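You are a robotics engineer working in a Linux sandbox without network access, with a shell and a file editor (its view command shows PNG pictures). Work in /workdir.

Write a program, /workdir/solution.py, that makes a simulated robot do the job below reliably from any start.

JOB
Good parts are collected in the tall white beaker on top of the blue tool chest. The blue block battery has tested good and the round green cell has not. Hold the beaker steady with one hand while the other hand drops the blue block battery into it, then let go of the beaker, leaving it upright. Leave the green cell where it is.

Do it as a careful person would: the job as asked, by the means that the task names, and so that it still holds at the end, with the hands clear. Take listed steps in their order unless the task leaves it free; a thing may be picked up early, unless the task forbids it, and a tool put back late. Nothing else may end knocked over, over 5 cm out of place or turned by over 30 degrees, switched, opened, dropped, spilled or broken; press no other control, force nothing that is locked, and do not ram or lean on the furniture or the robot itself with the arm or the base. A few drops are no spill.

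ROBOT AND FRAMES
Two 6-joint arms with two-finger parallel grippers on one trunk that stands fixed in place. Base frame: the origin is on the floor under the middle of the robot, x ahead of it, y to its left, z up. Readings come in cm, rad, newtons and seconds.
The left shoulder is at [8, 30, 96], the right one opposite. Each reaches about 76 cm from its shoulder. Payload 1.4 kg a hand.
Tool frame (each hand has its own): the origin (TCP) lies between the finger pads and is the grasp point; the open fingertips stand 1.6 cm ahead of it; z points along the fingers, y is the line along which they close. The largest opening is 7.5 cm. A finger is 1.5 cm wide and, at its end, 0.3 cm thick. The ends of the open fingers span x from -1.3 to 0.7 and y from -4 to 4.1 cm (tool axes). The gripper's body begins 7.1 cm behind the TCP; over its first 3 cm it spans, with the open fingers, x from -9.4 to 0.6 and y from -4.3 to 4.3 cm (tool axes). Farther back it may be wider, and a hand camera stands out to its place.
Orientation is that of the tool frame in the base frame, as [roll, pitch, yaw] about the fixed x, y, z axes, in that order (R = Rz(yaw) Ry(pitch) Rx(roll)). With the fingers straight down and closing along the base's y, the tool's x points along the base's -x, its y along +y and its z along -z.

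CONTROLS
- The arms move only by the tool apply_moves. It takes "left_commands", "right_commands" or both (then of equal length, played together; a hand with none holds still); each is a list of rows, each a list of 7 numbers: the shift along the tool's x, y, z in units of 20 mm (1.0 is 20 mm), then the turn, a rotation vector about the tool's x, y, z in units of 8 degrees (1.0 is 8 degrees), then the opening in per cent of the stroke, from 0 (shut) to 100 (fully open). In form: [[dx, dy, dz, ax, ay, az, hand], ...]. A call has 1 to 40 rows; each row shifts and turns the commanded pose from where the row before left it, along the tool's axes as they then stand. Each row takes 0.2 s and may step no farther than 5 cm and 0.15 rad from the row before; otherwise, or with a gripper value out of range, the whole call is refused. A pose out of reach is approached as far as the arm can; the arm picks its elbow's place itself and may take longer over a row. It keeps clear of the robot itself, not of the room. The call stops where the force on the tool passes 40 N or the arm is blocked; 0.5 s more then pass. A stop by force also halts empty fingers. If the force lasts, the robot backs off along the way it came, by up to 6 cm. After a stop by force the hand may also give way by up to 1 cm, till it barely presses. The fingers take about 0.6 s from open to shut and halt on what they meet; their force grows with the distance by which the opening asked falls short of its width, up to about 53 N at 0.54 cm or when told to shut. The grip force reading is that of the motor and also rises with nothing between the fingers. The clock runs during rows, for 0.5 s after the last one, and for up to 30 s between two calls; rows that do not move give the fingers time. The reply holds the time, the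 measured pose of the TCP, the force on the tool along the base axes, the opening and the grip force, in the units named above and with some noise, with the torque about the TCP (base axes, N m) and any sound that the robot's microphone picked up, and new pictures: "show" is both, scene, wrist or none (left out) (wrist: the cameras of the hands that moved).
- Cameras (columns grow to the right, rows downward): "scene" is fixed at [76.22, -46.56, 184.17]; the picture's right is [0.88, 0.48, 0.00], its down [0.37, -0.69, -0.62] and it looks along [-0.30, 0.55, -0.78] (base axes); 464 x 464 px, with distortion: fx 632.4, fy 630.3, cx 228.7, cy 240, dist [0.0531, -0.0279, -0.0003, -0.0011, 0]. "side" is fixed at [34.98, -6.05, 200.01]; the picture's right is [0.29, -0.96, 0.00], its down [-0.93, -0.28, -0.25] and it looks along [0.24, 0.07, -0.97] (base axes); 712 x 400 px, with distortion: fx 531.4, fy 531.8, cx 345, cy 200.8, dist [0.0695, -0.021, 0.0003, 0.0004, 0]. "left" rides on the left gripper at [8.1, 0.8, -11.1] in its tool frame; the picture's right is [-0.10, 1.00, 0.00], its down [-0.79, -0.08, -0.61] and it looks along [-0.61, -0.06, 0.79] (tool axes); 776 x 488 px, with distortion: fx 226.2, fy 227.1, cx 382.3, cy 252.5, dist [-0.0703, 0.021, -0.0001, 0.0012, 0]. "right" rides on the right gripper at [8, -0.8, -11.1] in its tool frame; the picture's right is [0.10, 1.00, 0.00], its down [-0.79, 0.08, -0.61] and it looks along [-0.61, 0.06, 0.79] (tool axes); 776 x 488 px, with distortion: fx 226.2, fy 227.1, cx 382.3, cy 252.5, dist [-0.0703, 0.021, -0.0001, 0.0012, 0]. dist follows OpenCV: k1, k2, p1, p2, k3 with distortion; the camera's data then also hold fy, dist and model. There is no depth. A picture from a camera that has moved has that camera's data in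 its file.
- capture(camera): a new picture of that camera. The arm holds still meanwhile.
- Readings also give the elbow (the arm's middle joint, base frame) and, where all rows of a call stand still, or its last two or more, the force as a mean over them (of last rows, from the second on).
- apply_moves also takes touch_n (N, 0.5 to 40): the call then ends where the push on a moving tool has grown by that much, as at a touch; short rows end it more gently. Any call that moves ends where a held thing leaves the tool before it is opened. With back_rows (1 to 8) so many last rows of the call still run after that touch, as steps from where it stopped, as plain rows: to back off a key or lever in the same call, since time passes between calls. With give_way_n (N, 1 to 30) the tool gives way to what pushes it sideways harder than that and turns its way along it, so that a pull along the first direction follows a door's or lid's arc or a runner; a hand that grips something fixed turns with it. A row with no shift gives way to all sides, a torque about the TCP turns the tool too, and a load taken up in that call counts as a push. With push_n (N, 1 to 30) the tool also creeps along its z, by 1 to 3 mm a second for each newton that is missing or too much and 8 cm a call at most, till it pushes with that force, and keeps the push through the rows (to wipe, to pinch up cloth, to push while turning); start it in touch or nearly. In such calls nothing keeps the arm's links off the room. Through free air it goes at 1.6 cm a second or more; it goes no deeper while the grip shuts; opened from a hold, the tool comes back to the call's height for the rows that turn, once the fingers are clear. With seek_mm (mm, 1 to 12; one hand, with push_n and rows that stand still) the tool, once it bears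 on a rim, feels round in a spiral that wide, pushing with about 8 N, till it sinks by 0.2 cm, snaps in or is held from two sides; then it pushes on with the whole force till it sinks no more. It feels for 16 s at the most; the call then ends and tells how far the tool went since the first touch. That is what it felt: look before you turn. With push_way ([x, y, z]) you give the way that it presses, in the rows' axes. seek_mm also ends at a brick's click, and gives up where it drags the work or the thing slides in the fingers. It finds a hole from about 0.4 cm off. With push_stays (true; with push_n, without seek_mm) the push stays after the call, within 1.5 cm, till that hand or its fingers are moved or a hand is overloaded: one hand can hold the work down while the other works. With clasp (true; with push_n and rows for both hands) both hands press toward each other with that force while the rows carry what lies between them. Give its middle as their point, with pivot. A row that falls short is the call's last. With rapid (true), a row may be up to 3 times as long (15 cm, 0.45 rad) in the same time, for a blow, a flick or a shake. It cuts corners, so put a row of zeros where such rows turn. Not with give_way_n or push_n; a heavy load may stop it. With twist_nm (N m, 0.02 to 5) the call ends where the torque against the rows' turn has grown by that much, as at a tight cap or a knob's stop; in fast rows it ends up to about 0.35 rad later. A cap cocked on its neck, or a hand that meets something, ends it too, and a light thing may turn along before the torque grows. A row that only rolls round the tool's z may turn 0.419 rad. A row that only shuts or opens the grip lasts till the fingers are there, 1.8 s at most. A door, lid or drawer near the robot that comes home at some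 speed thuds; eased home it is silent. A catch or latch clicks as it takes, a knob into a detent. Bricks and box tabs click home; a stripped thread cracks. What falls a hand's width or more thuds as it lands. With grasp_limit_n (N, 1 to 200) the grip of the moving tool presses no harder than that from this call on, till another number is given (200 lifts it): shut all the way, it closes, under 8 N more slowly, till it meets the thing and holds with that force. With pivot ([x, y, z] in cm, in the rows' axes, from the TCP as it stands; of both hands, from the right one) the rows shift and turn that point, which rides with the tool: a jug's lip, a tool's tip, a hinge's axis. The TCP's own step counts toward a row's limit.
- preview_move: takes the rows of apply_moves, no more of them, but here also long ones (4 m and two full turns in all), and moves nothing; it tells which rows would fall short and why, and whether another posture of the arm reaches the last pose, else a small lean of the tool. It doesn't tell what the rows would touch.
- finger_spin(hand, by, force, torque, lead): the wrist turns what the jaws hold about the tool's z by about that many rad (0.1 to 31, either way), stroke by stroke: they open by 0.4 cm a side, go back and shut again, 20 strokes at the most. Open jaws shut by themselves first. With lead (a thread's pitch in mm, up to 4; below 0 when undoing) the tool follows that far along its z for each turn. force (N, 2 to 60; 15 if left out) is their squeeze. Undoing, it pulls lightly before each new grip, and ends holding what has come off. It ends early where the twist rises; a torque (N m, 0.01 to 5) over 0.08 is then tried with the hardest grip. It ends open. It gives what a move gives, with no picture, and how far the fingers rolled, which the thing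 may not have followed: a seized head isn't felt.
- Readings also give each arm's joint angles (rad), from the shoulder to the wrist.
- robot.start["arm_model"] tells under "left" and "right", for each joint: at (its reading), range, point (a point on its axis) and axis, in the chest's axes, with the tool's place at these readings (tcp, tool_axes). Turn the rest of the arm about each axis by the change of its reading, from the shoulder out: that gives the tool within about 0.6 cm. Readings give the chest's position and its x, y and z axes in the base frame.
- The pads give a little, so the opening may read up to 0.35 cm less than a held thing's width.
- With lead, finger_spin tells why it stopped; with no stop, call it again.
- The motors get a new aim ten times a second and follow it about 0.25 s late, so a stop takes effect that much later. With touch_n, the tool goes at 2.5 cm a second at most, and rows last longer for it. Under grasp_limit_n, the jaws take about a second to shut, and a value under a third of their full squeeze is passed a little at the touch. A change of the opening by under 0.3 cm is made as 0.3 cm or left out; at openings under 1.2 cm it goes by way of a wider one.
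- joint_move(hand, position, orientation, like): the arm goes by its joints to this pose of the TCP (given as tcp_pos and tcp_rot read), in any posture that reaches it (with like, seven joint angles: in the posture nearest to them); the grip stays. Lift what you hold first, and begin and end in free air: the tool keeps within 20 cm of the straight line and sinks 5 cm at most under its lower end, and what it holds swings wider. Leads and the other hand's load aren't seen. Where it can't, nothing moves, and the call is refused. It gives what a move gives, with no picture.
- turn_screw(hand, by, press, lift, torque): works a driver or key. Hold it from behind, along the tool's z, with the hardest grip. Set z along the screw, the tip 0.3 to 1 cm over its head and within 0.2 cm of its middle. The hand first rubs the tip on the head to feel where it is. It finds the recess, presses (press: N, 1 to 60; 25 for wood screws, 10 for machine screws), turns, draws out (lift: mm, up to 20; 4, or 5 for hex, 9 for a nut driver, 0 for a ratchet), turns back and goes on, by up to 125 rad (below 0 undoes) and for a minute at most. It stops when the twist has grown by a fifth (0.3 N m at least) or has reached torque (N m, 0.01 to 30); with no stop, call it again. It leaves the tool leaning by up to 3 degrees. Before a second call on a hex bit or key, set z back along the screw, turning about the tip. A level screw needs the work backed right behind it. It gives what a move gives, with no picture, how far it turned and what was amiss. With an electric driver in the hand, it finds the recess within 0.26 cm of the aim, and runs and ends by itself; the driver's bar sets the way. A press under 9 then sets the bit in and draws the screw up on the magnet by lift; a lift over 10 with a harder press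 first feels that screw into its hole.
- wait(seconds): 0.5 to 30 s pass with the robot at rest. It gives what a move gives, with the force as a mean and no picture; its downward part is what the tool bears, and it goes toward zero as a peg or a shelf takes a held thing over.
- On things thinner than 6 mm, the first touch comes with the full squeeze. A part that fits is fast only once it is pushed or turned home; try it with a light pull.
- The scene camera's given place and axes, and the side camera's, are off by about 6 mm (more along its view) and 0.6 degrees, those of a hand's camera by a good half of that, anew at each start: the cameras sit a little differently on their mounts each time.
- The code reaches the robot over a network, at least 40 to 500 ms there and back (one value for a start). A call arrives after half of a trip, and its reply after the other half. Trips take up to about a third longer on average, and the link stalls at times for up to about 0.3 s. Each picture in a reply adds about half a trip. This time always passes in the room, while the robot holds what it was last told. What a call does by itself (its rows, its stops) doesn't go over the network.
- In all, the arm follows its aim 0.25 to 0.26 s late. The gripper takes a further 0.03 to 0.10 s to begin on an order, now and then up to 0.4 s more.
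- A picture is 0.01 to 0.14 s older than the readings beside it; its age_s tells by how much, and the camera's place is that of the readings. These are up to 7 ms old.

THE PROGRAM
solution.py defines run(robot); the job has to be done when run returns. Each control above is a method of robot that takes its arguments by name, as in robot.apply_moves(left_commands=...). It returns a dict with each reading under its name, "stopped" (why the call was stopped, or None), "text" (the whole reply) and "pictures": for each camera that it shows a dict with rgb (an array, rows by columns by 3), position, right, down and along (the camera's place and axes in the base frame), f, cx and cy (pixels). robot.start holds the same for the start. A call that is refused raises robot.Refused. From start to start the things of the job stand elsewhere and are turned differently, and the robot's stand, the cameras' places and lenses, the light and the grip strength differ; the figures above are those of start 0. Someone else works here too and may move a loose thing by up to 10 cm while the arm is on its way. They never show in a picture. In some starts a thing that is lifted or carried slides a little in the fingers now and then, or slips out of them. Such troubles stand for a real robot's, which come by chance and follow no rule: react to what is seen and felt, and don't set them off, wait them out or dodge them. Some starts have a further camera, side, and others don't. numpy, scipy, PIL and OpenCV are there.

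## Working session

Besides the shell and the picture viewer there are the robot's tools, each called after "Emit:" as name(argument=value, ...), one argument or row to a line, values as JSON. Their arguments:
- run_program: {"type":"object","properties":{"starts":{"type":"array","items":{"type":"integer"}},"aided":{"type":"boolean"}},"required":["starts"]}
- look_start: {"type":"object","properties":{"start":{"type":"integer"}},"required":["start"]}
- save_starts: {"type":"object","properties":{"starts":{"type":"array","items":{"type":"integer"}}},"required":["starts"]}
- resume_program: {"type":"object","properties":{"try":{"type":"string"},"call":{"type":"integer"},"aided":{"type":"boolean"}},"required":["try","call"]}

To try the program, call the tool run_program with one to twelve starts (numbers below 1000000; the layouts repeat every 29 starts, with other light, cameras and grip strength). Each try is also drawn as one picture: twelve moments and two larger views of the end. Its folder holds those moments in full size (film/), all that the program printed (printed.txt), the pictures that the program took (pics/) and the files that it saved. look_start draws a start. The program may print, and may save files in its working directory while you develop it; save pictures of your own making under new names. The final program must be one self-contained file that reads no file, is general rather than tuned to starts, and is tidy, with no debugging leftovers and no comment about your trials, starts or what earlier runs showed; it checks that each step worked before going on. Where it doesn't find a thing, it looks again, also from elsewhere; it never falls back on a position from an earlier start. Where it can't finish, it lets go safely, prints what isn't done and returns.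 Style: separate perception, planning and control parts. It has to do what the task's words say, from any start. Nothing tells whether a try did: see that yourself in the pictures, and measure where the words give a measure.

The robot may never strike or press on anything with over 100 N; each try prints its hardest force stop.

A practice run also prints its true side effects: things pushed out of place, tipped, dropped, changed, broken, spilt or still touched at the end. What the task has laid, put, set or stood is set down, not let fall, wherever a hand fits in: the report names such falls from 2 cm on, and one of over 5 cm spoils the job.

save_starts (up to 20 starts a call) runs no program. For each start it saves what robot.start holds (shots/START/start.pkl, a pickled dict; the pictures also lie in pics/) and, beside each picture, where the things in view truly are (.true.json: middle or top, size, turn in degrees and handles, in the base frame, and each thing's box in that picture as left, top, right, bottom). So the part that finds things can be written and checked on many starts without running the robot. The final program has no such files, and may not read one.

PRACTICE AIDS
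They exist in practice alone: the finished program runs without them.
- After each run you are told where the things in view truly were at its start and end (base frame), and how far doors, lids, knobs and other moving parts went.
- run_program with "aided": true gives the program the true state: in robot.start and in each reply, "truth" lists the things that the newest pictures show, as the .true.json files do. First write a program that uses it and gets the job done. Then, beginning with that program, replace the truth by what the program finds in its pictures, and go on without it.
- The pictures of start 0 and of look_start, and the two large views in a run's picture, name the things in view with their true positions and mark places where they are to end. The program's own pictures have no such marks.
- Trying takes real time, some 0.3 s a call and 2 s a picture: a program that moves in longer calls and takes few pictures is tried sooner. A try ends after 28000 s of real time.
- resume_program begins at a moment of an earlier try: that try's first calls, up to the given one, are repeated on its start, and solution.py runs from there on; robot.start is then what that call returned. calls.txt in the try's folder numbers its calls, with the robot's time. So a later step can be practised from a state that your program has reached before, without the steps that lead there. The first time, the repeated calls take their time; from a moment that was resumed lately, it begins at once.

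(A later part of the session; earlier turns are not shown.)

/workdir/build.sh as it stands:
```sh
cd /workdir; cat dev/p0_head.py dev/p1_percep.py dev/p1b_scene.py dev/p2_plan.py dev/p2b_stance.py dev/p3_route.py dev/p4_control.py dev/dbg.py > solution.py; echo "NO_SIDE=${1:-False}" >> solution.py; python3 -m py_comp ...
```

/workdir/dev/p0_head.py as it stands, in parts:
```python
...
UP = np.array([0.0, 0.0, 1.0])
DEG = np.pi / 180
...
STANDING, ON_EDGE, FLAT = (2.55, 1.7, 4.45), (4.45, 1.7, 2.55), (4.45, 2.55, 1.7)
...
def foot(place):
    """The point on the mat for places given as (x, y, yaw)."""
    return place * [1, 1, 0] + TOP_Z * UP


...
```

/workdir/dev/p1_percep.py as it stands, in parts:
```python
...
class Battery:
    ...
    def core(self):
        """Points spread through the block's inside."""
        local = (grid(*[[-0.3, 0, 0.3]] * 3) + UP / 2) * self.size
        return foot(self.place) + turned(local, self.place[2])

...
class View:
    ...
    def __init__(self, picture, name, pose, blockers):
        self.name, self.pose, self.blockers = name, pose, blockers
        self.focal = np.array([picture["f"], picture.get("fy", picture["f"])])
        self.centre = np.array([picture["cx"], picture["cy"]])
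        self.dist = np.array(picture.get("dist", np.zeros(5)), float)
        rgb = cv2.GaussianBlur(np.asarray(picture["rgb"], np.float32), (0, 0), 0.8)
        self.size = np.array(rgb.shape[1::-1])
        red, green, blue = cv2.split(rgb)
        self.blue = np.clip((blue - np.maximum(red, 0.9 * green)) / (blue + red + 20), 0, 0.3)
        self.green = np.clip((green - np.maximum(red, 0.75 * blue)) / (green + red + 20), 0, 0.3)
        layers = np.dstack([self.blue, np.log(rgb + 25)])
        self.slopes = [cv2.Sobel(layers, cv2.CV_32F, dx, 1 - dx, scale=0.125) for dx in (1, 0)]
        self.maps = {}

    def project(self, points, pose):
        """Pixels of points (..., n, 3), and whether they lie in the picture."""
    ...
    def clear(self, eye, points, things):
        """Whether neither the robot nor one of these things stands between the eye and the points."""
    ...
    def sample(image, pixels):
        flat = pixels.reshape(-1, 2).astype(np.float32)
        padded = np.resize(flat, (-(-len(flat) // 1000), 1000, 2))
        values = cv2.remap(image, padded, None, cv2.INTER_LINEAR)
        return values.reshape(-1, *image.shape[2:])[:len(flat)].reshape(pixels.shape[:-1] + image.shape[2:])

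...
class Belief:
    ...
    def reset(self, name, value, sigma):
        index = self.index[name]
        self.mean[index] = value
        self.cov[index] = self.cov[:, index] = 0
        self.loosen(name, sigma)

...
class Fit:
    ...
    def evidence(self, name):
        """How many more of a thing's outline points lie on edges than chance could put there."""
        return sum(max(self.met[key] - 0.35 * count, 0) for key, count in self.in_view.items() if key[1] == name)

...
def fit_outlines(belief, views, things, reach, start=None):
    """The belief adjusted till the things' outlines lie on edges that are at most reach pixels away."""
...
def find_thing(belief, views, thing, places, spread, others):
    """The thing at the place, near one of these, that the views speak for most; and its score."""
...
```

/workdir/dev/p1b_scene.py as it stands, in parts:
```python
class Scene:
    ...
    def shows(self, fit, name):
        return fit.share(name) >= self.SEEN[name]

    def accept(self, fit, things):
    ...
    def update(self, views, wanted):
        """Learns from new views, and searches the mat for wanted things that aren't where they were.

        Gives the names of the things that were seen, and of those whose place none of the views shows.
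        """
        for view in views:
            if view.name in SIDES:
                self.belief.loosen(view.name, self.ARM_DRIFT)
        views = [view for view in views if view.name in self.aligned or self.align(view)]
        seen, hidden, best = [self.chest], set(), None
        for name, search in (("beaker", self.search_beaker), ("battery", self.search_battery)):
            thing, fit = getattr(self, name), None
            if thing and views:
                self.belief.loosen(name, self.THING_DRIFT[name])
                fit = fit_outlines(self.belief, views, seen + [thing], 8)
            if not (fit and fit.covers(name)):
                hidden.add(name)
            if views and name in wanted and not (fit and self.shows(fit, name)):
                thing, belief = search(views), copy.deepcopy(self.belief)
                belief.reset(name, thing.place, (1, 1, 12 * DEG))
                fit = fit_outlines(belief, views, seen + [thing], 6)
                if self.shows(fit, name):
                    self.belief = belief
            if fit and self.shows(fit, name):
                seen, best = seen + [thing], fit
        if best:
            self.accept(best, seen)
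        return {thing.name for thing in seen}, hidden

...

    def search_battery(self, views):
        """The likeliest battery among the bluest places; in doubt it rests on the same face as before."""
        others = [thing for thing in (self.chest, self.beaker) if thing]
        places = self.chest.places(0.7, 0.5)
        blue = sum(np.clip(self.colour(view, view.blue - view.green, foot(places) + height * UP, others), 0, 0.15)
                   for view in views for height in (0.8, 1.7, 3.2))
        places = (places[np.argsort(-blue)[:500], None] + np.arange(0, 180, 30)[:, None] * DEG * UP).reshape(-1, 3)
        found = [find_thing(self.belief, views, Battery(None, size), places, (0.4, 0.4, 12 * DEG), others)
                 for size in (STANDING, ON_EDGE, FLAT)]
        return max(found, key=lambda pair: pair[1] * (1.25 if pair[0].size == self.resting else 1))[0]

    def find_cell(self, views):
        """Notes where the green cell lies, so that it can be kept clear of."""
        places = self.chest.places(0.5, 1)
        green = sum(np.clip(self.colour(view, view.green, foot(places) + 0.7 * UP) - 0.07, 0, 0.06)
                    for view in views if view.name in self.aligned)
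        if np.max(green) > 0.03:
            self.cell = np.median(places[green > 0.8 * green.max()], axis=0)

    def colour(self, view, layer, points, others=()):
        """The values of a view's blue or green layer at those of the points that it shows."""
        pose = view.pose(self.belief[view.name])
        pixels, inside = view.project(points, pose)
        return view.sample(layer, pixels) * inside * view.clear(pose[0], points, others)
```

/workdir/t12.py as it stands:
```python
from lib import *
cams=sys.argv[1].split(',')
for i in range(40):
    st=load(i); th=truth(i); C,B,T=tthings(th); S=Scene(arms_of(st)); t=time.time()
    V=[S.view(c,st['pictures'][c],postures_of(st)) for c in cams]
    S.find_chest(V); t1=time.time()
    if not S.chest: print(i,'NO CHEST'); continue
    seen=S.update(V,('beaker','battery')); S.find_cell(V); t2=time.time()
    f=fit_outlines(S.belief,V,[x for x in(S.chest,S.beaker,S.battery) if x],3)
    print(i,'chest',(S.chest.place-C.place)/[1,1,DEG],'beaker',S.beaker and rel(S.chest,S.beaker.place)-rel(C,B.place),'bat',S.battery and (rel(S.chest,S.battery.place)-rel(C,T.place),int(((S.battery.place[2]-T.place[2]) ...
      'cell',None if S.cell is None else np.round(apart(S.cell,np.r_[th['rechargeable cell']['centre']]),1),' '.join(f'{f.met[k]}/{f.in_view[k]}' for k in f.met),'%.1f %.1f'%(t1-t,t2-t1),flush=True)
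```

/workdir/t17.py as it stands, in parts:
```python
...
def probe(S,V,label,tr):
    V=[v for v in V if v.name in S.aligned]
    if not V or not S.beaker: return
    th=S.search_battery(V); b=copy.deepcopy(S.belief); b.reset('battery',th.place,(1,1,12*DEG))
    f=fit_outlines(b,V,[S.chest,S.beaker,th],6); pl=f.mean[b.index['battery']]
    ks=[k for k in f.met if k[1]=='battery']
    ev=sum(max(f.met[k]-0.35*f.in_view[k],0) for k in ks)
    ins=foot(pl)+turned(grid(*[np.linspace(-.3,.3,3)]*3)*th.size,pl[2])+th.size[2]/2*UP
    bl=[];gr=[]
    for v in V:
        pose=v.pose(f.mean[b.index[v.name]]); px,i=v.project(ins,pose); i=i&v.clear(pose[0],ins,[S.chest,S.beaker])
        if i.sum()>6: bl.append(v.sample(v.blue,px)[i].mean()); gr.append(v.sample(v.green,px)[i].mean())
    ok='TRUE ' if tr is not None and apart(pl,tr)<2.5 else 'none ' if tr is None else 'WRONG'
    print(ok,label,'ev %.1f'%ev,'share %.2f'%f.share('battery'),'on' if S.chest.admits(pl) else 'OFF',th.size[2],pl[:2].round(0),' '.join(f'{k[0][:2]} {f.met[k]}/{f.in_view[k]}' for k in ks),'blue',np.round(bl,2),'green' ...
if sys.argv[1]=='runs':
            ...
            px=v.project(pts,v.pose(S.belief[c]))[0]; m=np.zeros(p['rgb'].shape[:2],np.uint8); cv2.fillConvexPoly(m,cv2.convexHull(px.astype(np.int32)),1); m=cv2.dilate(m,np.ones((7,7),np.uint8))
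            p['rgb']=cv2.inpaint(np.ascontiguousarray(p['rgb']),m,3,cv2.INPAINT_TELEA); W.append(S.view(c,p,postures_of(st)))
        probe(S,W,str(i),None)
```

View /workdir/v/m.png

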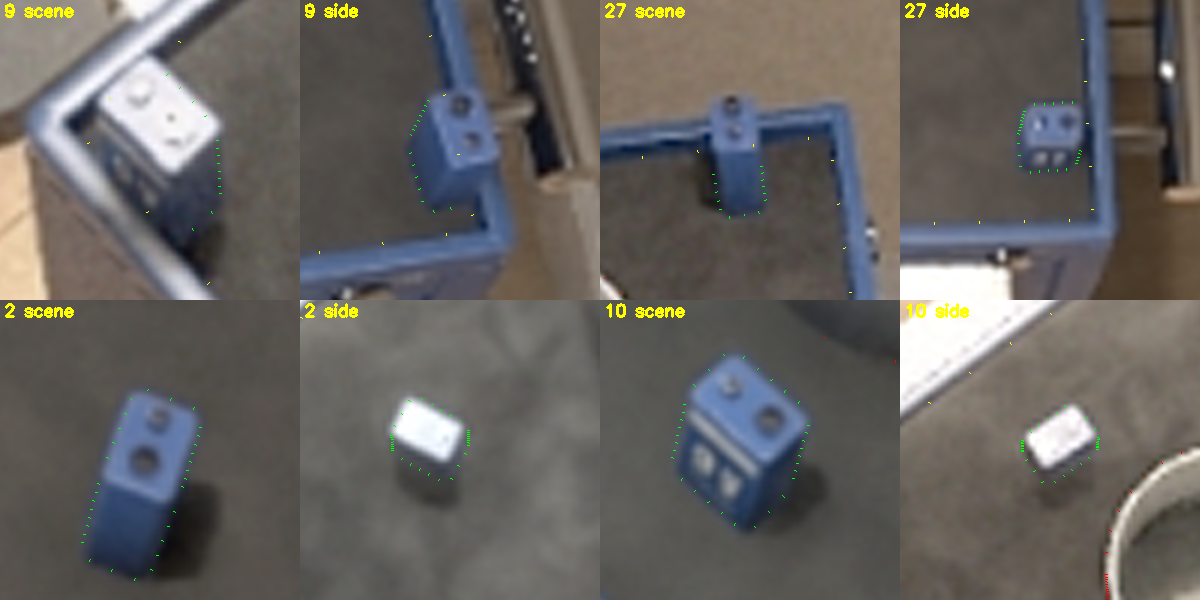

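```bash
cd /workdir && python3 - <<'E'
p='t17.py'; s=open(p).read()
s=s.replace("bl=[];gr=[]","bl=[];gr=[];al=[]")
s=s.replace("        if i.sum()>6:","        al+=list((v.sample(v.blue,px)-v.sample(v.green,px))[i])\n        if i.sum()>6:")
s=s.replace("'blue',np.round(bl,2),'green',np.round(gr,2),","'blue %d/%d'%((np.array(al)>0.07).sum(),len(al)),'mean %.2f'%(np.sum(al)/max(len(al),1)),")
s=s.replace("cv2.inpaint(np.ascontiguousarray(p['rgb']),m,3,cv2.INPAINT_TELEA)","np.where(m[...,None]>0,cv2.medianBlur(np.ascontiguousarray(p['rgb']),61),p['rgb'])")
open(p,'w').write(s)
E
(python3 t17.py runs 010_start15 010_start5 010_start4 010_start28 009_start21 > v/a.txt 2>&1 &  python3 t17.py scene,side "range(40)" > v/b.txt 2>&1; wait); cat v/a.txt v/b.txt | sort -s -k1,1 | grep -v "^none.*ev [012]\.[0-9] " | awk '!($1=="TRUE" && $4>30 && $NF>0.15)'
```

```text
TRUE  010_start4 9 ev 20.8 share 1.00 on 4.45 [ 65. -13.] sc 0/0 si 32/32 blue 23/27 mean 0.14
TRUE  010_start28 9 ev 40.6 share 1.00 on 4.45 [ 63. -16.] sc 31/32 si 32/32 blue 37/54 mean 0.10
TRUE  2 ev 35.6 share 1.00 on 4.45 [ 61. -15.] sc 32/32 si 26/32 blue 27/54 mean 0.13
TRUE  3 ev 26.2 share 0.91 on 4.45 [ 57. -24.] sc 23/28 si 21/23 blue 51/53 mean 0.21
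TRUE  5 ev 23.9 share 1.00 on 4.45 [ 62. -27.] sc 23/29 si 17/17 blue 44/44 mean 0.25
TRUE  6 ev 19.1 share 1.00 on 4.45 [ 69. -27.] sc 15/20 si 17/17 blue 21/24 mean 0.17
TRUE  9 ev 14.9 share 1.00 on 4.45 [ 61. -27.] sc 10/14 si 15/15 blue 8/30 mean 0.09
TRUE  10 ev 20.8 share 1.00 on 4.45 [ 59. -17.] sc 32/32 si 1/32 blue 26/54 mean 0.10
TRUE  11 ev 37.0 share 1.00 on 4.45 [ 56. -13.] sc 26/26 si 31/31 blue 48/54 mean 0.14
TRUE  14 ev 29.6 share 1.00 on 4.45 [61. -7.] sc 18/18 si 28/29 blue 33/46 mean 0.15
TRUE  16 ev 20.8 share 1.00 on 4.45 [63. 34.] si 32/32 blue 27/27 mean 0.23
TRUE  19 ev 21.0 share 0.83 on 4.45 [56. -3.] sc 10/11 si 26/32 blue 29/29 mean 0.19
TRUE  24 ev 26.9 share 1.00 on 4.45 [ 57. -15.] sc 15/18 si 28/28 blue 33/33 mean 0.25
TRUE  26 ev 29.2 share 1.00 on 4.45 [ 62. -25.] sc 18/18 si 27/27 blue 40/42 mean 0.18
TRUE  27 ev 20.3 share 0.84 on 4.45 [56. 20.] sc 14/17 si 21/25 blue 36/36 mean 0.21
TRUE  28 ev 40.6 share 1.00 on 4.45 [ 62. -16.] sc 31/32 si 32/32 blue 37/54 mean 0.10
TRUE  33 ev 26.6 share 1.00 on 4.45 [ 65. -14.] sc 18/18 si 23/23 blue 44/44 mean 0.28
TRUE  34 ev 24.5 share 1.00 on 4.45 [ 62. -26.] sc 24/32 si 18/18 blue 48/48 mean 0.25
TRUE  35 ev 18.1 share 1.00 on 4.45 [ 69. -27.] sc 13/17 si 17/17 blue 18/18 mean 0.20
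TRUE  38 ev 6.1 share 0.56 on 4.45 [ 61. -28.] sc 9/18 si 9/16 blue 8/29 mean 0.08
TRUE  39 ev 33.6 share 0.97 on 4.45 [ 59. -17.] sc 31/32 si 25/32 blue 30/54 mean 0.13
none  010_start15 63 ev 4.1 share 0.59 OFF 1.7 [27. 81.] sc 0/0 si 0/14 ri 10/17 blue 0/1 mean 0.01
none  010_start15 79 ev 5.2 share 0.67 OFF 2.55 [41. 91.] ri 0/0 sc 0/0 si 8/8 blue 0/1 mean 0.00
none  010_start15 92 ev 4.2 share 0.58 on 2.55 [10. 60.] sc 0/0 si 0/9 le 0/0 ri 7/8 blue 0/9 mean 0.00
none  010_start15 98 ev 4.2 share 0.58 on 2.55 [10. 60.] sc 0/0 si 0/9 le 0/0 ri 7/8 blue 0/11 mean -0.00
none  010_start5 34 ev 8.3 share 0.67 OFF 2.55 [99. 33.] sc 7/9 si 8/10 le 8/23 ri 0/13 blue 0/27 mean 0.00
none  010_start5 86 ev 6.1 share 0.79 on 1.7 [ 55. -27.] sc 0/9 si 0/8 le 11/14 ri 0/9 blue 0/46 mean 0.00
none  010_start5 92 ev 7.2 share 0.92 OFF 2.55 [ 54. -19.] sc 3/11 si 0/10 le 11/11 ri 0/11 blue 2/57 mean 0.01
none  010_start5 174 ev 6.1 share 0.79 on 1.7 [ 55. -27.] sc 0/9 si 0/9 le 11/14 ri 0/8 blue 0/36 mean 0.00
none  010_start5 180 ev 7.2 share 0.92 on 2.55 [ 54. -19.] sc 0/11 si 0/10 le 11/11 ri 0/11 blue 4/66 mean 0.01
none  2 ev 9.7 share 0.67 OFF 2.55 [97. 40.] sc 8/9 si 8/9 blue 0/0 mean 0.00
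none  3 ev 3.2 share 0.42 OFF 1.7 [ 54. -17.] sc 5/5 si 0/0 blue 0/0 mean 0.00
none  11 ev 4.0 share 0.55 on 2.55 [ 55. -11.] sc 11/20 si 0/15 blue 8/36 mean 0.03
none  15 ev 5.2 share 0.67 OFF 2.55 [40. 92.] sc 0/0 si 8/8 blue 0/0 mean 0.00
none  18 ev 10.1 share 0.67 OFF 2.55 [94. 35.] sc 8/9 si 8/8 blue 0/1 mean 0.00
none  20 ev 5.6 share 0.58 on 2.55 [ 56. -20.] sc 14/24 si 0/23 blue 15/51 mean 0.04
none  26 ev 8.8 share 0.62 on 1.7 [ 63. -24.] sc 20/32 si 0/32 blue 3/54 mean 0.01
none  29 ev 5.2 share 0.67 OFF 2.55 [99. 36.] sc 0/0 si 8/8 blue 0/1 mean 0.00
none  37 ev 3.2 share 0.42 OFF 1.7 [50. -3.] sc 5/5 si 0/8 blue 0/1 mean 0.01
```

```bash
cd /workdir && python3 - <<'E'
p='dev/p1b_scene.py'; s=open(p).read()
old=s[s.index("            if views and name in wanted and not"):s.index("        if best:\n            self.accept(best, seen)")]
s=s.replace(old,'''            if fit and not self.shows(fit, name):
                fit = None
            if views and name in wanted and not fit:
                thing, belief = search(views), copy.deepcopy(self.belief)
                if thing:
                    belief.reset(name, thing.place, (1, 1, 12 * DEG))
                    found = fit_outlines(belief, views, seen + [thing], 6)
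                    if self.shows(found, name) and found.evidence(name) >= 6:
                        self.belief, fit = belief, found
            if fit:
                seen, best = seen + [thing], fit
''')
old=s[s.index("    def search_battery"):]
s=s.replace(old,'''    def search_battery(self, views):
        """The likeliest block that is blue inside; in doubt it rests on the same face as before."""
        others = [thing for thing in (self.chest, self.beaker) if thing]
        places = self.chest.places(0.7, 0.5)
        blue = sum(np.clip(self.colours(views, foot(places) + height * UP, others)[0], 0, 0.15).sum(0)
                   for height in (0.8, 1.7, 3.2))
        places = (places[np.argsort(-blue)[:500], None] + np.arange(0, 180, 30)[:, None] * DEG * UP).reshape(-1, 3)
        found = []
        for size in (STANDING, ON_EDGE, FLAT):
            battery, score = find_thing(self.belief, views, Battery(None, size), places, (0.4, 0.4, 12 * DEG), others)
            blue, shown = self.colours(views, battery.core(), others)
            if blue.sum() > 0.055 * max(shown.sum(), 10):
                found.append((score * (1.25 if size == self.resting else 1), size, battery))
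        return max(found)[-1] if found else None

    def find_cell(self, views):
        """Notes where the green cell lies, so that it can be kept clear of."""
        places = self.chest.places(0.5, 1)
        views = [view for view in views if view.name in self.aligned]
        green = np.clip(-self.colours(views, foot(places) + 0.7 * UP, ())[0] - 0.04, 0, 0.06).sum(0)
        if np.max(green) > 0.03:
            self.cell = np.median(places[green > 0.8 * green.max()], axis=0)

    def colours(self, views, points, others):
        """For each view and point, how much bluer than green it looks, and whether it shows at all."""
        values, shown = np.zeros((2, len(views), len(points)))
        for k, view in enumerate(views):
            pose = view.pose(self.belief[view.name])
            pixels, inside = view.project(points, pose)
            shown[k] = inside & view.clear(pose[0], points, others)
            values[k] = shown[k] * view.sample(view.tint, pixels)
        return values, shown


''')
open(p,'w').write(s)
p='dev/p1_percep.py'; s=open(p).read()
s=s.replace('''        self.blue = np.clip((blue - np.maximum(red, 0.9 * green)) / (blue + red + 20), 0, 0.3)
        self.green = np.clip((green - np.maximum(red, 0.75 * blue)) / (green + red + 20), 0, 0.3)
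        layers = np.dstack([self.blue, np.log(rgb + 25)])
''','''        blueness = np.clip((blue - np.maximum(red, 0.9 * green)) / (blue + red + 20), 0, 0.3)
        greenness = np.clip((green - np.maximum(red, 0.75 * blue)) / (green + red + 20), 0, 0.3)
        self.tint = blueness - greenness
        layers = np.dstack([blueness, np.log(rgb + 25)])
''')
open(p,'w').write(s)
E
(python3 t12.py scene,side > v/a.txt 2>&1 & python3 t12.py scene > v/b.txt 2>&1; wait); cut -c1-170 v/a.txt; cut -c1-150 v/b.txt
```

```text
0 chest [-0.   -0.08 -0.43] beaker [-0.07 -0.07] bat (array([-0.06, -0.01]), -2, True) cell 2.1 37/37 65/70 29/32 88/94 67/70 32/32 1.7 2.7
1 chest [0.26 0.04 0.1 ] beaker [-0.07 -0.01] bat (array([-0.01, -0.12]), -3, True) cell 0.6 25/25 69/70 17/17 88/97 70/70 32/32 1.7 2.7
2 chest [-1.09 -0.48  0.12] beaker [-0.04  0.08] bat (array([0.05, 0.05]), -2, True) cell 1.9 63/78 70/70 32/32 84/85 63/70 26/32 1.6 2.6
3 chest [-0.57  0.4   0.24] beaker [-0.08 -0.09] bat (array([-0.14, -0.14]), -9, True) cell 1.5 60/79 67/70 23/28 33/33 65/70 20/22 1.6 2.7
4 chest [-0.18  0.09  0.26] beaker [-0.09  0.04] bat (array([-0.03,  0.03]), 2, True) cell 1.6 59/77 70/70 30/32 47/50 62/70 32/32 1.7 2.7
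5 chest [ 0.27 -0.62 -0.3 ] beaker [-0.07  0.04] bat (array([-0.07, -0.03]), -6, True) cell 0.5 62/80 69/70 23/28 85/97 68/70 17/17 1.6 2.6
6 chest [0.2  0.15 0.06] beaker [-0.04 -0.02] bat (array([0.02, 0.04]), -11, True) cell 0.9 15/21 69/70 15/19 81/95 70/70 17/17 1.7 2.7
7 chest [-0.72 -0.   -0.15] beaker [-0.01 -0.06] bat (array([ 0.03, -0.04]), -4, True) cell 1.5 15/20 69/70 30/32 74/77 70/70 32/32 1.7 3.0
8 chest [ 0.53 -0.65 -0.26] beaker [-0.2  0. ] bat (array([-0.09,  0.05]), -5, True) cell 1.3 46/66 68/70 27/32 76/78 68/70 28/32 4.0 3.7
9 chest [ 0.23  0.07 -0.2 ] beaker [-0.05 -0.05] bat (array([-0.06, -0.14]), -2, True) cell 0.9 25/28 64/70 10/14 89/100 69/70 15/15 2.4 4.0
10 chest [-0.09  0.42  0.04] beaker [-0.09 -0.06] bat (array([-0.02,  0.01]), 2, True) cell 1.0 69/82 69/70 32/32 88/99 69/70 1/32 2.7 4.2
11 chest [ 0.37  0.37 -0.04] beaker [-0.08 -0.07] bat (array([ 0.02, -0.13]), -3, True) cell 1.5 43/68 70/70 26/26 64/67 70/70 31/31 2.6 4.8
12 chest [ 0.05 -0.22 -0.13] beaker [-0.1  -0.01] bat (array([ 0.04, -0.04]), 9, True) cell 1.1 49/54 69/70 31/32 70/74 68/70 30/32 3.4 4.7
13 chest [ 0.42  0.14 -0.26] beaker [-0.17 -0.27] bat (array([ 0.03, -0.04]), -5, True) cell 0.6 51/66 69/70 32/32 74/74 70/70 32/32 2.6 5.3
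14 chest [ 0.35 -0.16 -0.02] beaker [-0.08 -0.02] bat (array([-0.  , -0.09]), 0, True) cell 0.8 30/33 69/70 19/19 75/76 70/70 28/29 2.7 5.4
15 chest [-0.33  0.72  0.22] beaker [-0.22 -0.06] bat (array([-0.17, -0.05]), -2, True) cell None 30/31 69/70 32/32 86/95 70/70 30/32 2.9 4.6
16 chest [ 0.28  0.66 -0.  ] beaker [-0.26 -0.11] bat (array([-0.13, -0.12]), -6, True) cell 0.9 5/11 60/63 15/20 80/91 69/70 32/32 2.5 2.7
17 chest [-0.06  0.56  0.11] beaker [-0.16 -0.02] bat (array([-0.01, -0.03]), 0, True) cell 1.6 64/85 68/70 32/32 82/84 68/70 29/29 2.5 4.6
18 chest [ 0.6  -0.31 -0.4 ] beaker [-0.18 -0.04] bat (array([-0.04,  0.12]), 2, True) cell 0.6 72/88 68/70 32/32 93/100 67/70 24/32 3.7 4.9
19 chest [-0.25  0.24 -0.15] beaker [ 0.03 -0.04] bat (array([0.06, 0.09]), -3, True) cell 1.6 25/25 70/70 10/10 91/100 70/70 26/32 3.5 4.7
20 chest [ 0.23  0.39 -0.08] beaker [-0.11 -0.04] bat (array([-0.09, -0.12]), 7, True) cell 0.7 55/64 68/70 30/30 50/50 44/70 32/32 2.8 4.5
21 chest [-0.   -1.   -0.29] beaker [-0.15  0.1 ] bat (array([-0.02, -0.01]), 4, True) cell 0.4 49/73 69/70 32/32 91/98 69/70 32/32 2.6 3.9
22 chest [ 0.43 -0.08 -0.04] beaker [-0.1   0.03] bat (array([-0.04,  0.05]), 0, True) cell 1.2 43/63 70/70 32/32 94/100 69/70 32/32 2.3 4.1
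23 chest [0.7  0.55 0.28] beaker [-0.21 -0.05] bat (array([-0.01, -0.05]), 0, True) cell 0.9 61/79 68/70 19/19 94/100 69/70 31/31 2.2 4.2
24 chest [0.23 0.28 0.31] beaker [-0.11  0.02] bat (array([-0.01, -0.  ]), 0, True) cell 1.1 39/56 68/70 15/18 90/97 68/70 28/28 2.6 4.2
25 chest [0.18 0.01 0.2 ] beaker [-0.1   0.02] bat (array([ 0.02, -0.02]), 7, True) cell 1.1 75/89 69/70 20/21 77/88 69/70 32/32 2.6 4.3
26 chest [ 0.27 -0.36 -0.41] beaker [-0.08 -0.02] bat (array([-0.09, -0.05]), -12, True) cell 1.0 31/35 68/70 18/18 90/100 69/70 26/26 2.8 4.5
27 chest [0.17 0.64 0.38] beaker [-0.21  0.03] bat (array([-0.04, -0.09]), 4, True) cell None 30/35 65/65 14/14 86/94 69/70 21/26 2.6 4.2
28 chest [ 0.48 -0.1   0.1 ] beaker [-0.13 -0.08] bat (array([-0.11, -0.14]), -2, True) cell 0.8 28/32 69/70 31/32 54/56 57/70 32/32 3.0 4.4
29 chest [0.14 0.35 0.25] beaker [-0.08 -0.01] bat (array([0.06, 0.01]), 6, True) cell 1.2 45/65 70/70 16/18 88/95 69/70 32/32 2.7 4.7
30 chest [0.21 0.66 0.41] beaker [-0.05 -0.03] bat (array([ 0.07, -0.02]), -4, True) cell 1.4 38/57 69/70 24/32 77/86 69/70 30/32 2.8 4.2
31 chest [-0.44  0.23  0.08] beaker [-0.01 -0.06] bat (array([ 0.05, -0.04]), 1, True) cell 1.6 27/28 70/70 26/26 82/95 69/70 32/32 2.9 4.7
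32 chest [ 0.49 -0.43 -0.06] beaker [-0.2  -0.01] bat (array([-0.09, -0.03]), -7, True) cell 0.5 59/76 69/70 21/26 95/95 69/70 32/32 2.8 6.9
33 chest [ 0.24 -0.38  0.2 ] beaker [-0.1   0.01] bat (array([ 0.42, -0.28]), 62, True) cell 1.2 22/25 68/70 15/21 87/96 69/70 15/24 2.8 4.4
34 chest [0.25 0.74 0.17] beaker [-0.1  -0.02] bat (array([-0.04, -0.06]), -3, True) cell 1.3 69/89 69/70 24/24 92/96 70/70 17/17 2.7 5.9
35 chest [ 0.56 -0.06 -0.17] beaker [-0.09  0.01] bat (array([-0.05, -0.01]), -7, True) cell 0.7 26/28 69/70 13/17 90/95 69/70 16/16 2.7 4.8
36 chest [ 0.64 -0.11  0.42] beaker [-0.09 -0.02] bat (array([-0.08, -0.05]), 0, True) cell 0.9 25/29 69/70 32/32 94/97 70/70 32/32 3.9 5.7
37 chest [0.49 0.29 0.12] beaker [-0.17  0.01] bat (array([-0.  , -0.06]), -3, True) cell 1.3 60/71 69/70 32/32 71/74 69/70 32/32 2.5 4.7
38 chest [ 0.17 -0.95  0.14] beaker [-0.11  0.09] bat None cell 0.7 43/66 67/70 76/85 57/70 2.6 4.9
39 chest [-0.17 -0.24 -0.34] beaker [-0.11 -0.14] bat (array([-0.02, -0.07]), 1, True) cell 0.7 61/77 67/70 32/32 77/77 70/70 24/32 2.5 6.0
0 chest [-0.17  0.56 -0.22] beaker [-0.07 -0.43] bat (array([-0.11, -0.23]), -2, True) cell 3.0 37/37 63/70 29/32 0.8 1.3
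1 chest [0.78 0.26 0.19] beaker [-0.06 -0.05] bat (array([-0.03, -0.14]), -3, True) cell 0.8 25/25 69/70 17/17 0.8 1.4
2 chest [-1.15 -0.96  0.16] beaker [-0.06  0.14] bat (array([0.05, 0.15]), 7, True) cell 1.6 63/78 70/70 30/32 0.8 1.4
3 chest [-0.56  0.33  0.4 ] beaker [-0.19 -0.12] bat (array([0.21, 0.04]), 19, True) cell 1.4 61/80 67/70 24/28 0.7 1.4
4 chest [-0.34  0.31  0.33] beaker [-0.14 -0.01] bat (array([0.06, 0.1 ]), 2, True) cell 1.4 59/78 68/70 30/32 0.8 1.4
5 chest [ 0.53 -1.24 -0.8 ] beaker [-0.08  0.03] bat (array([0.04, 0.03]), -7, True) cell 0.2 62/81 69/70 24/28 0.8 1.3
6 chest [0.07 0.9  0.08] beaker [ 0.01 -0.12] bat (array([0.  , 0.49]), -9, True) cell None 15/21 69/70 14/20 0.8 1.4
7 chest [-1.65 -0.63 -0.14] beaker [ 0.04 -0.24] bat (array([ 0.03, -0.13]), 1, True) cell None 15/20 70/70 30/32 0.8 1.4
8 chest [-0.52 -0.94 -0.24] beaker [-0.28  0.26] bat (array([-0.42,  0.36]), -9, True) cell 1.5 46/67 66/70 27/32 0.9 1.7
9 chest [ 0.31 -0.23 -0.35] beaker [ 0.   -0.09] bat None cell 0.8 26/28 64/70 0.8 1.3
10 chest [ 0.11  0.43 -0.2 ] beaker [-0.24 -0.13] bat (array([-0.03, -0.01]), -1, True) cell 1.1 69/82 68/70 32/32 0.8 1.4
11 chest [0.65 0.37 0.14] beaker [-0.12  0.  ] bat (array([-0.04, -0.06]), -7, True) cell 2.0 43/67 69/70 26/26 0.8 1.3
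12 chest [-0.11 -0.95 -0.06] beaker [-0.05  0.23] bat (array([0.01, 0.04]), -8, True) cell 0.8 49/55 67/70 32/32 0.8 1.3
13 chest [ 0.44 -0.71 -0.25] beaker [-0.09 -0.  ] bat (array([0.11, 0.22]), 0, True) cell 0.3 53/65 69/70 32/32 0.8 1.3
14 chest [ 1.46 -0.39  0.59] beaker [-0.07 -0.03] bat (array([-0.04, -0.15]), 0, True) cell None 30/33 69/70 18/18 0.8 1.4
15 chest [-0.24  0.95  0.31] beaker [-0.22 -0.02] bat (array([-0.18, -0.02]), -1, True) cell None 30/31 69/70 32/32 0.8 1.4
16 NO CHEST
17 chest [0.02 1.23 0.2 ] beaker [-0.23 -0.09] bat (array([-0.05, -0.04]), 0, True) cell 2.2 64/85 67/70 32/32 2.1 2.0
18 chest [ 1.1  -0.3  -0.58] beaker [-0.16 -0.02] bat (array([0.01, 0.19]), 0, True) cell 0.6 73/89 68/70 32/32 1.0 2.1
19 chest [-0.1   0.17  0.11] beaker [ 0.04 -0.04] bat None cell None 25/25 70/70 1.4 1.9
20 chest [1.04 1.05 0.34] beaker [-0.23  0.1 ] bat (array([-0.18, -0.04]), 19, True) cell 1.6 53/65 68/70 28/28 1.4 2.3
21 chest [-0.25 -1.33 -0.41] beaker [-0.18  0.1 ] bat (array([ 0.05, -0.27]), 6, True) cell 0.6 49/73 68/70 32/32 1.8 2.4
22 chest [0.78 0.37 0.24] beaker [-0.14  0.11] bat (array([-0.05,  0.09]), 6, True) cell 1.6 43/63 69/70 32/32 1.4 2.3
23 chest [1.16 0.27 0.21] beaker [-0.22 -0.02] bat (array([-0.04,  0.04]), 7, True) cell 1.0 62/80 68/70 20/20 1.4 2.2
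24 chest [0.32 0.43 0.32] beaker [-0.15 -0.01] bat (array([-0.12,  0.07]), -14, True) cell None 39/56 68/70 18/19 1.5 2.3
25 chest [0.14 0.04 0.31] beaker [-0.07  0.08] bat (array([ 0.  , -0.19]), 13, True) cell 1.1 74/89 69/70 22/22 1.7 2.4
26 chest [-0.43  0.49 -0.85] beaker [-0.09 -0.19] bat (array([-0.11, -0.14]), -5, True) cell 1.1 30/34 69/70 17/17 1.4 1.9
27 chest [1.1  0.47 0.46] beaker [-0.24  0.2 ] bat (array([-0.1 , -0.08]), 2, True) cell None 29/35 66/67 15/15 1.3 2.3
28 chest [ 0.65 -0.29  0.28] beaker [-0.13  0.1 ] bat (array([-0.13, -0.06]), -7, True) cell None 29/33 67/70 31/32 1.4 2.6
29 chest [0.59 0.54 0.54] beaker [-0.23  0.18] bat (array([-0.05,  0.04]), 11, True) cell 0.7 45/65 69/70 16/18 1.6 2.5
30 chest [0.35 0.84 0.85] beaker [-0.15  0.21] bat (array([-0.1 , -0.02]), -20, True) cell 1.7 39/57 69/70 30/32 1.5 2.6
31 chest [-1.25 -0.36 -0.58] beaker [0.03 0.07] bat (array([0.04, 0.01]), 6, True) cell 2.0 27/28 70/70 26/26 1.4 2.7
32 chest [-0.1  -0.09  0.2 ] beaker [-0.18 -0.03] bat (array([0.01, 0.01]), -6, True) cell 0.8 59/76 67/70 21/25 1.7 2.3
33 chest [ 0.3  -0.42  0.38] beaker [-0.09 -0.02] bat (array([0.46, 0.25]), 62, True) cell 1.5 22/25 68/70 16/21 1.3 2.1
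34 chest [0.17 1.27 0.28] beaker [-0.15 -0.1 ] bat (array([-0.02, -0.08]), -3, True) cell 2.0 69/90 69/70 24/24 1.2 2.4
35 chest [ 1.33  0.4  -0.01] beaker [-0.09 -0.06] bat (array([-0.02,  0.01]), 0, True) cell None 26/28 69/70 14/17 1.3 2.2
36 chest [ 0.75 -1.27  0.59] beaker [-0.04  0.12] bat (array([-0.03,  0.06]), 2, True) cell None 25/29 70/70 32/32 1.3 2.3
37 chest [0.36 0.95 0.32] beaker [-0.14 -0.05] bat (array([-0.06,  0.03]), -3, True) cell 1.4 60/71 69/70 32/32 1.3 2.5
38 chest [ 0.61 -0.48  0.6 ] beaker [-0.18  0.06] bat (array([-0.25,  0.62]), 25, True) cell 0.4 42/66 67/70 12/17 1.3 2.2
39 chest [ 0.35 -0.92 -0.45] beaker [-0.15 -0.02] bat (array([-0.  ,  0.11]), 1, True) cell 1.4 59/75 67/70 31/32 1.2 2.4
```

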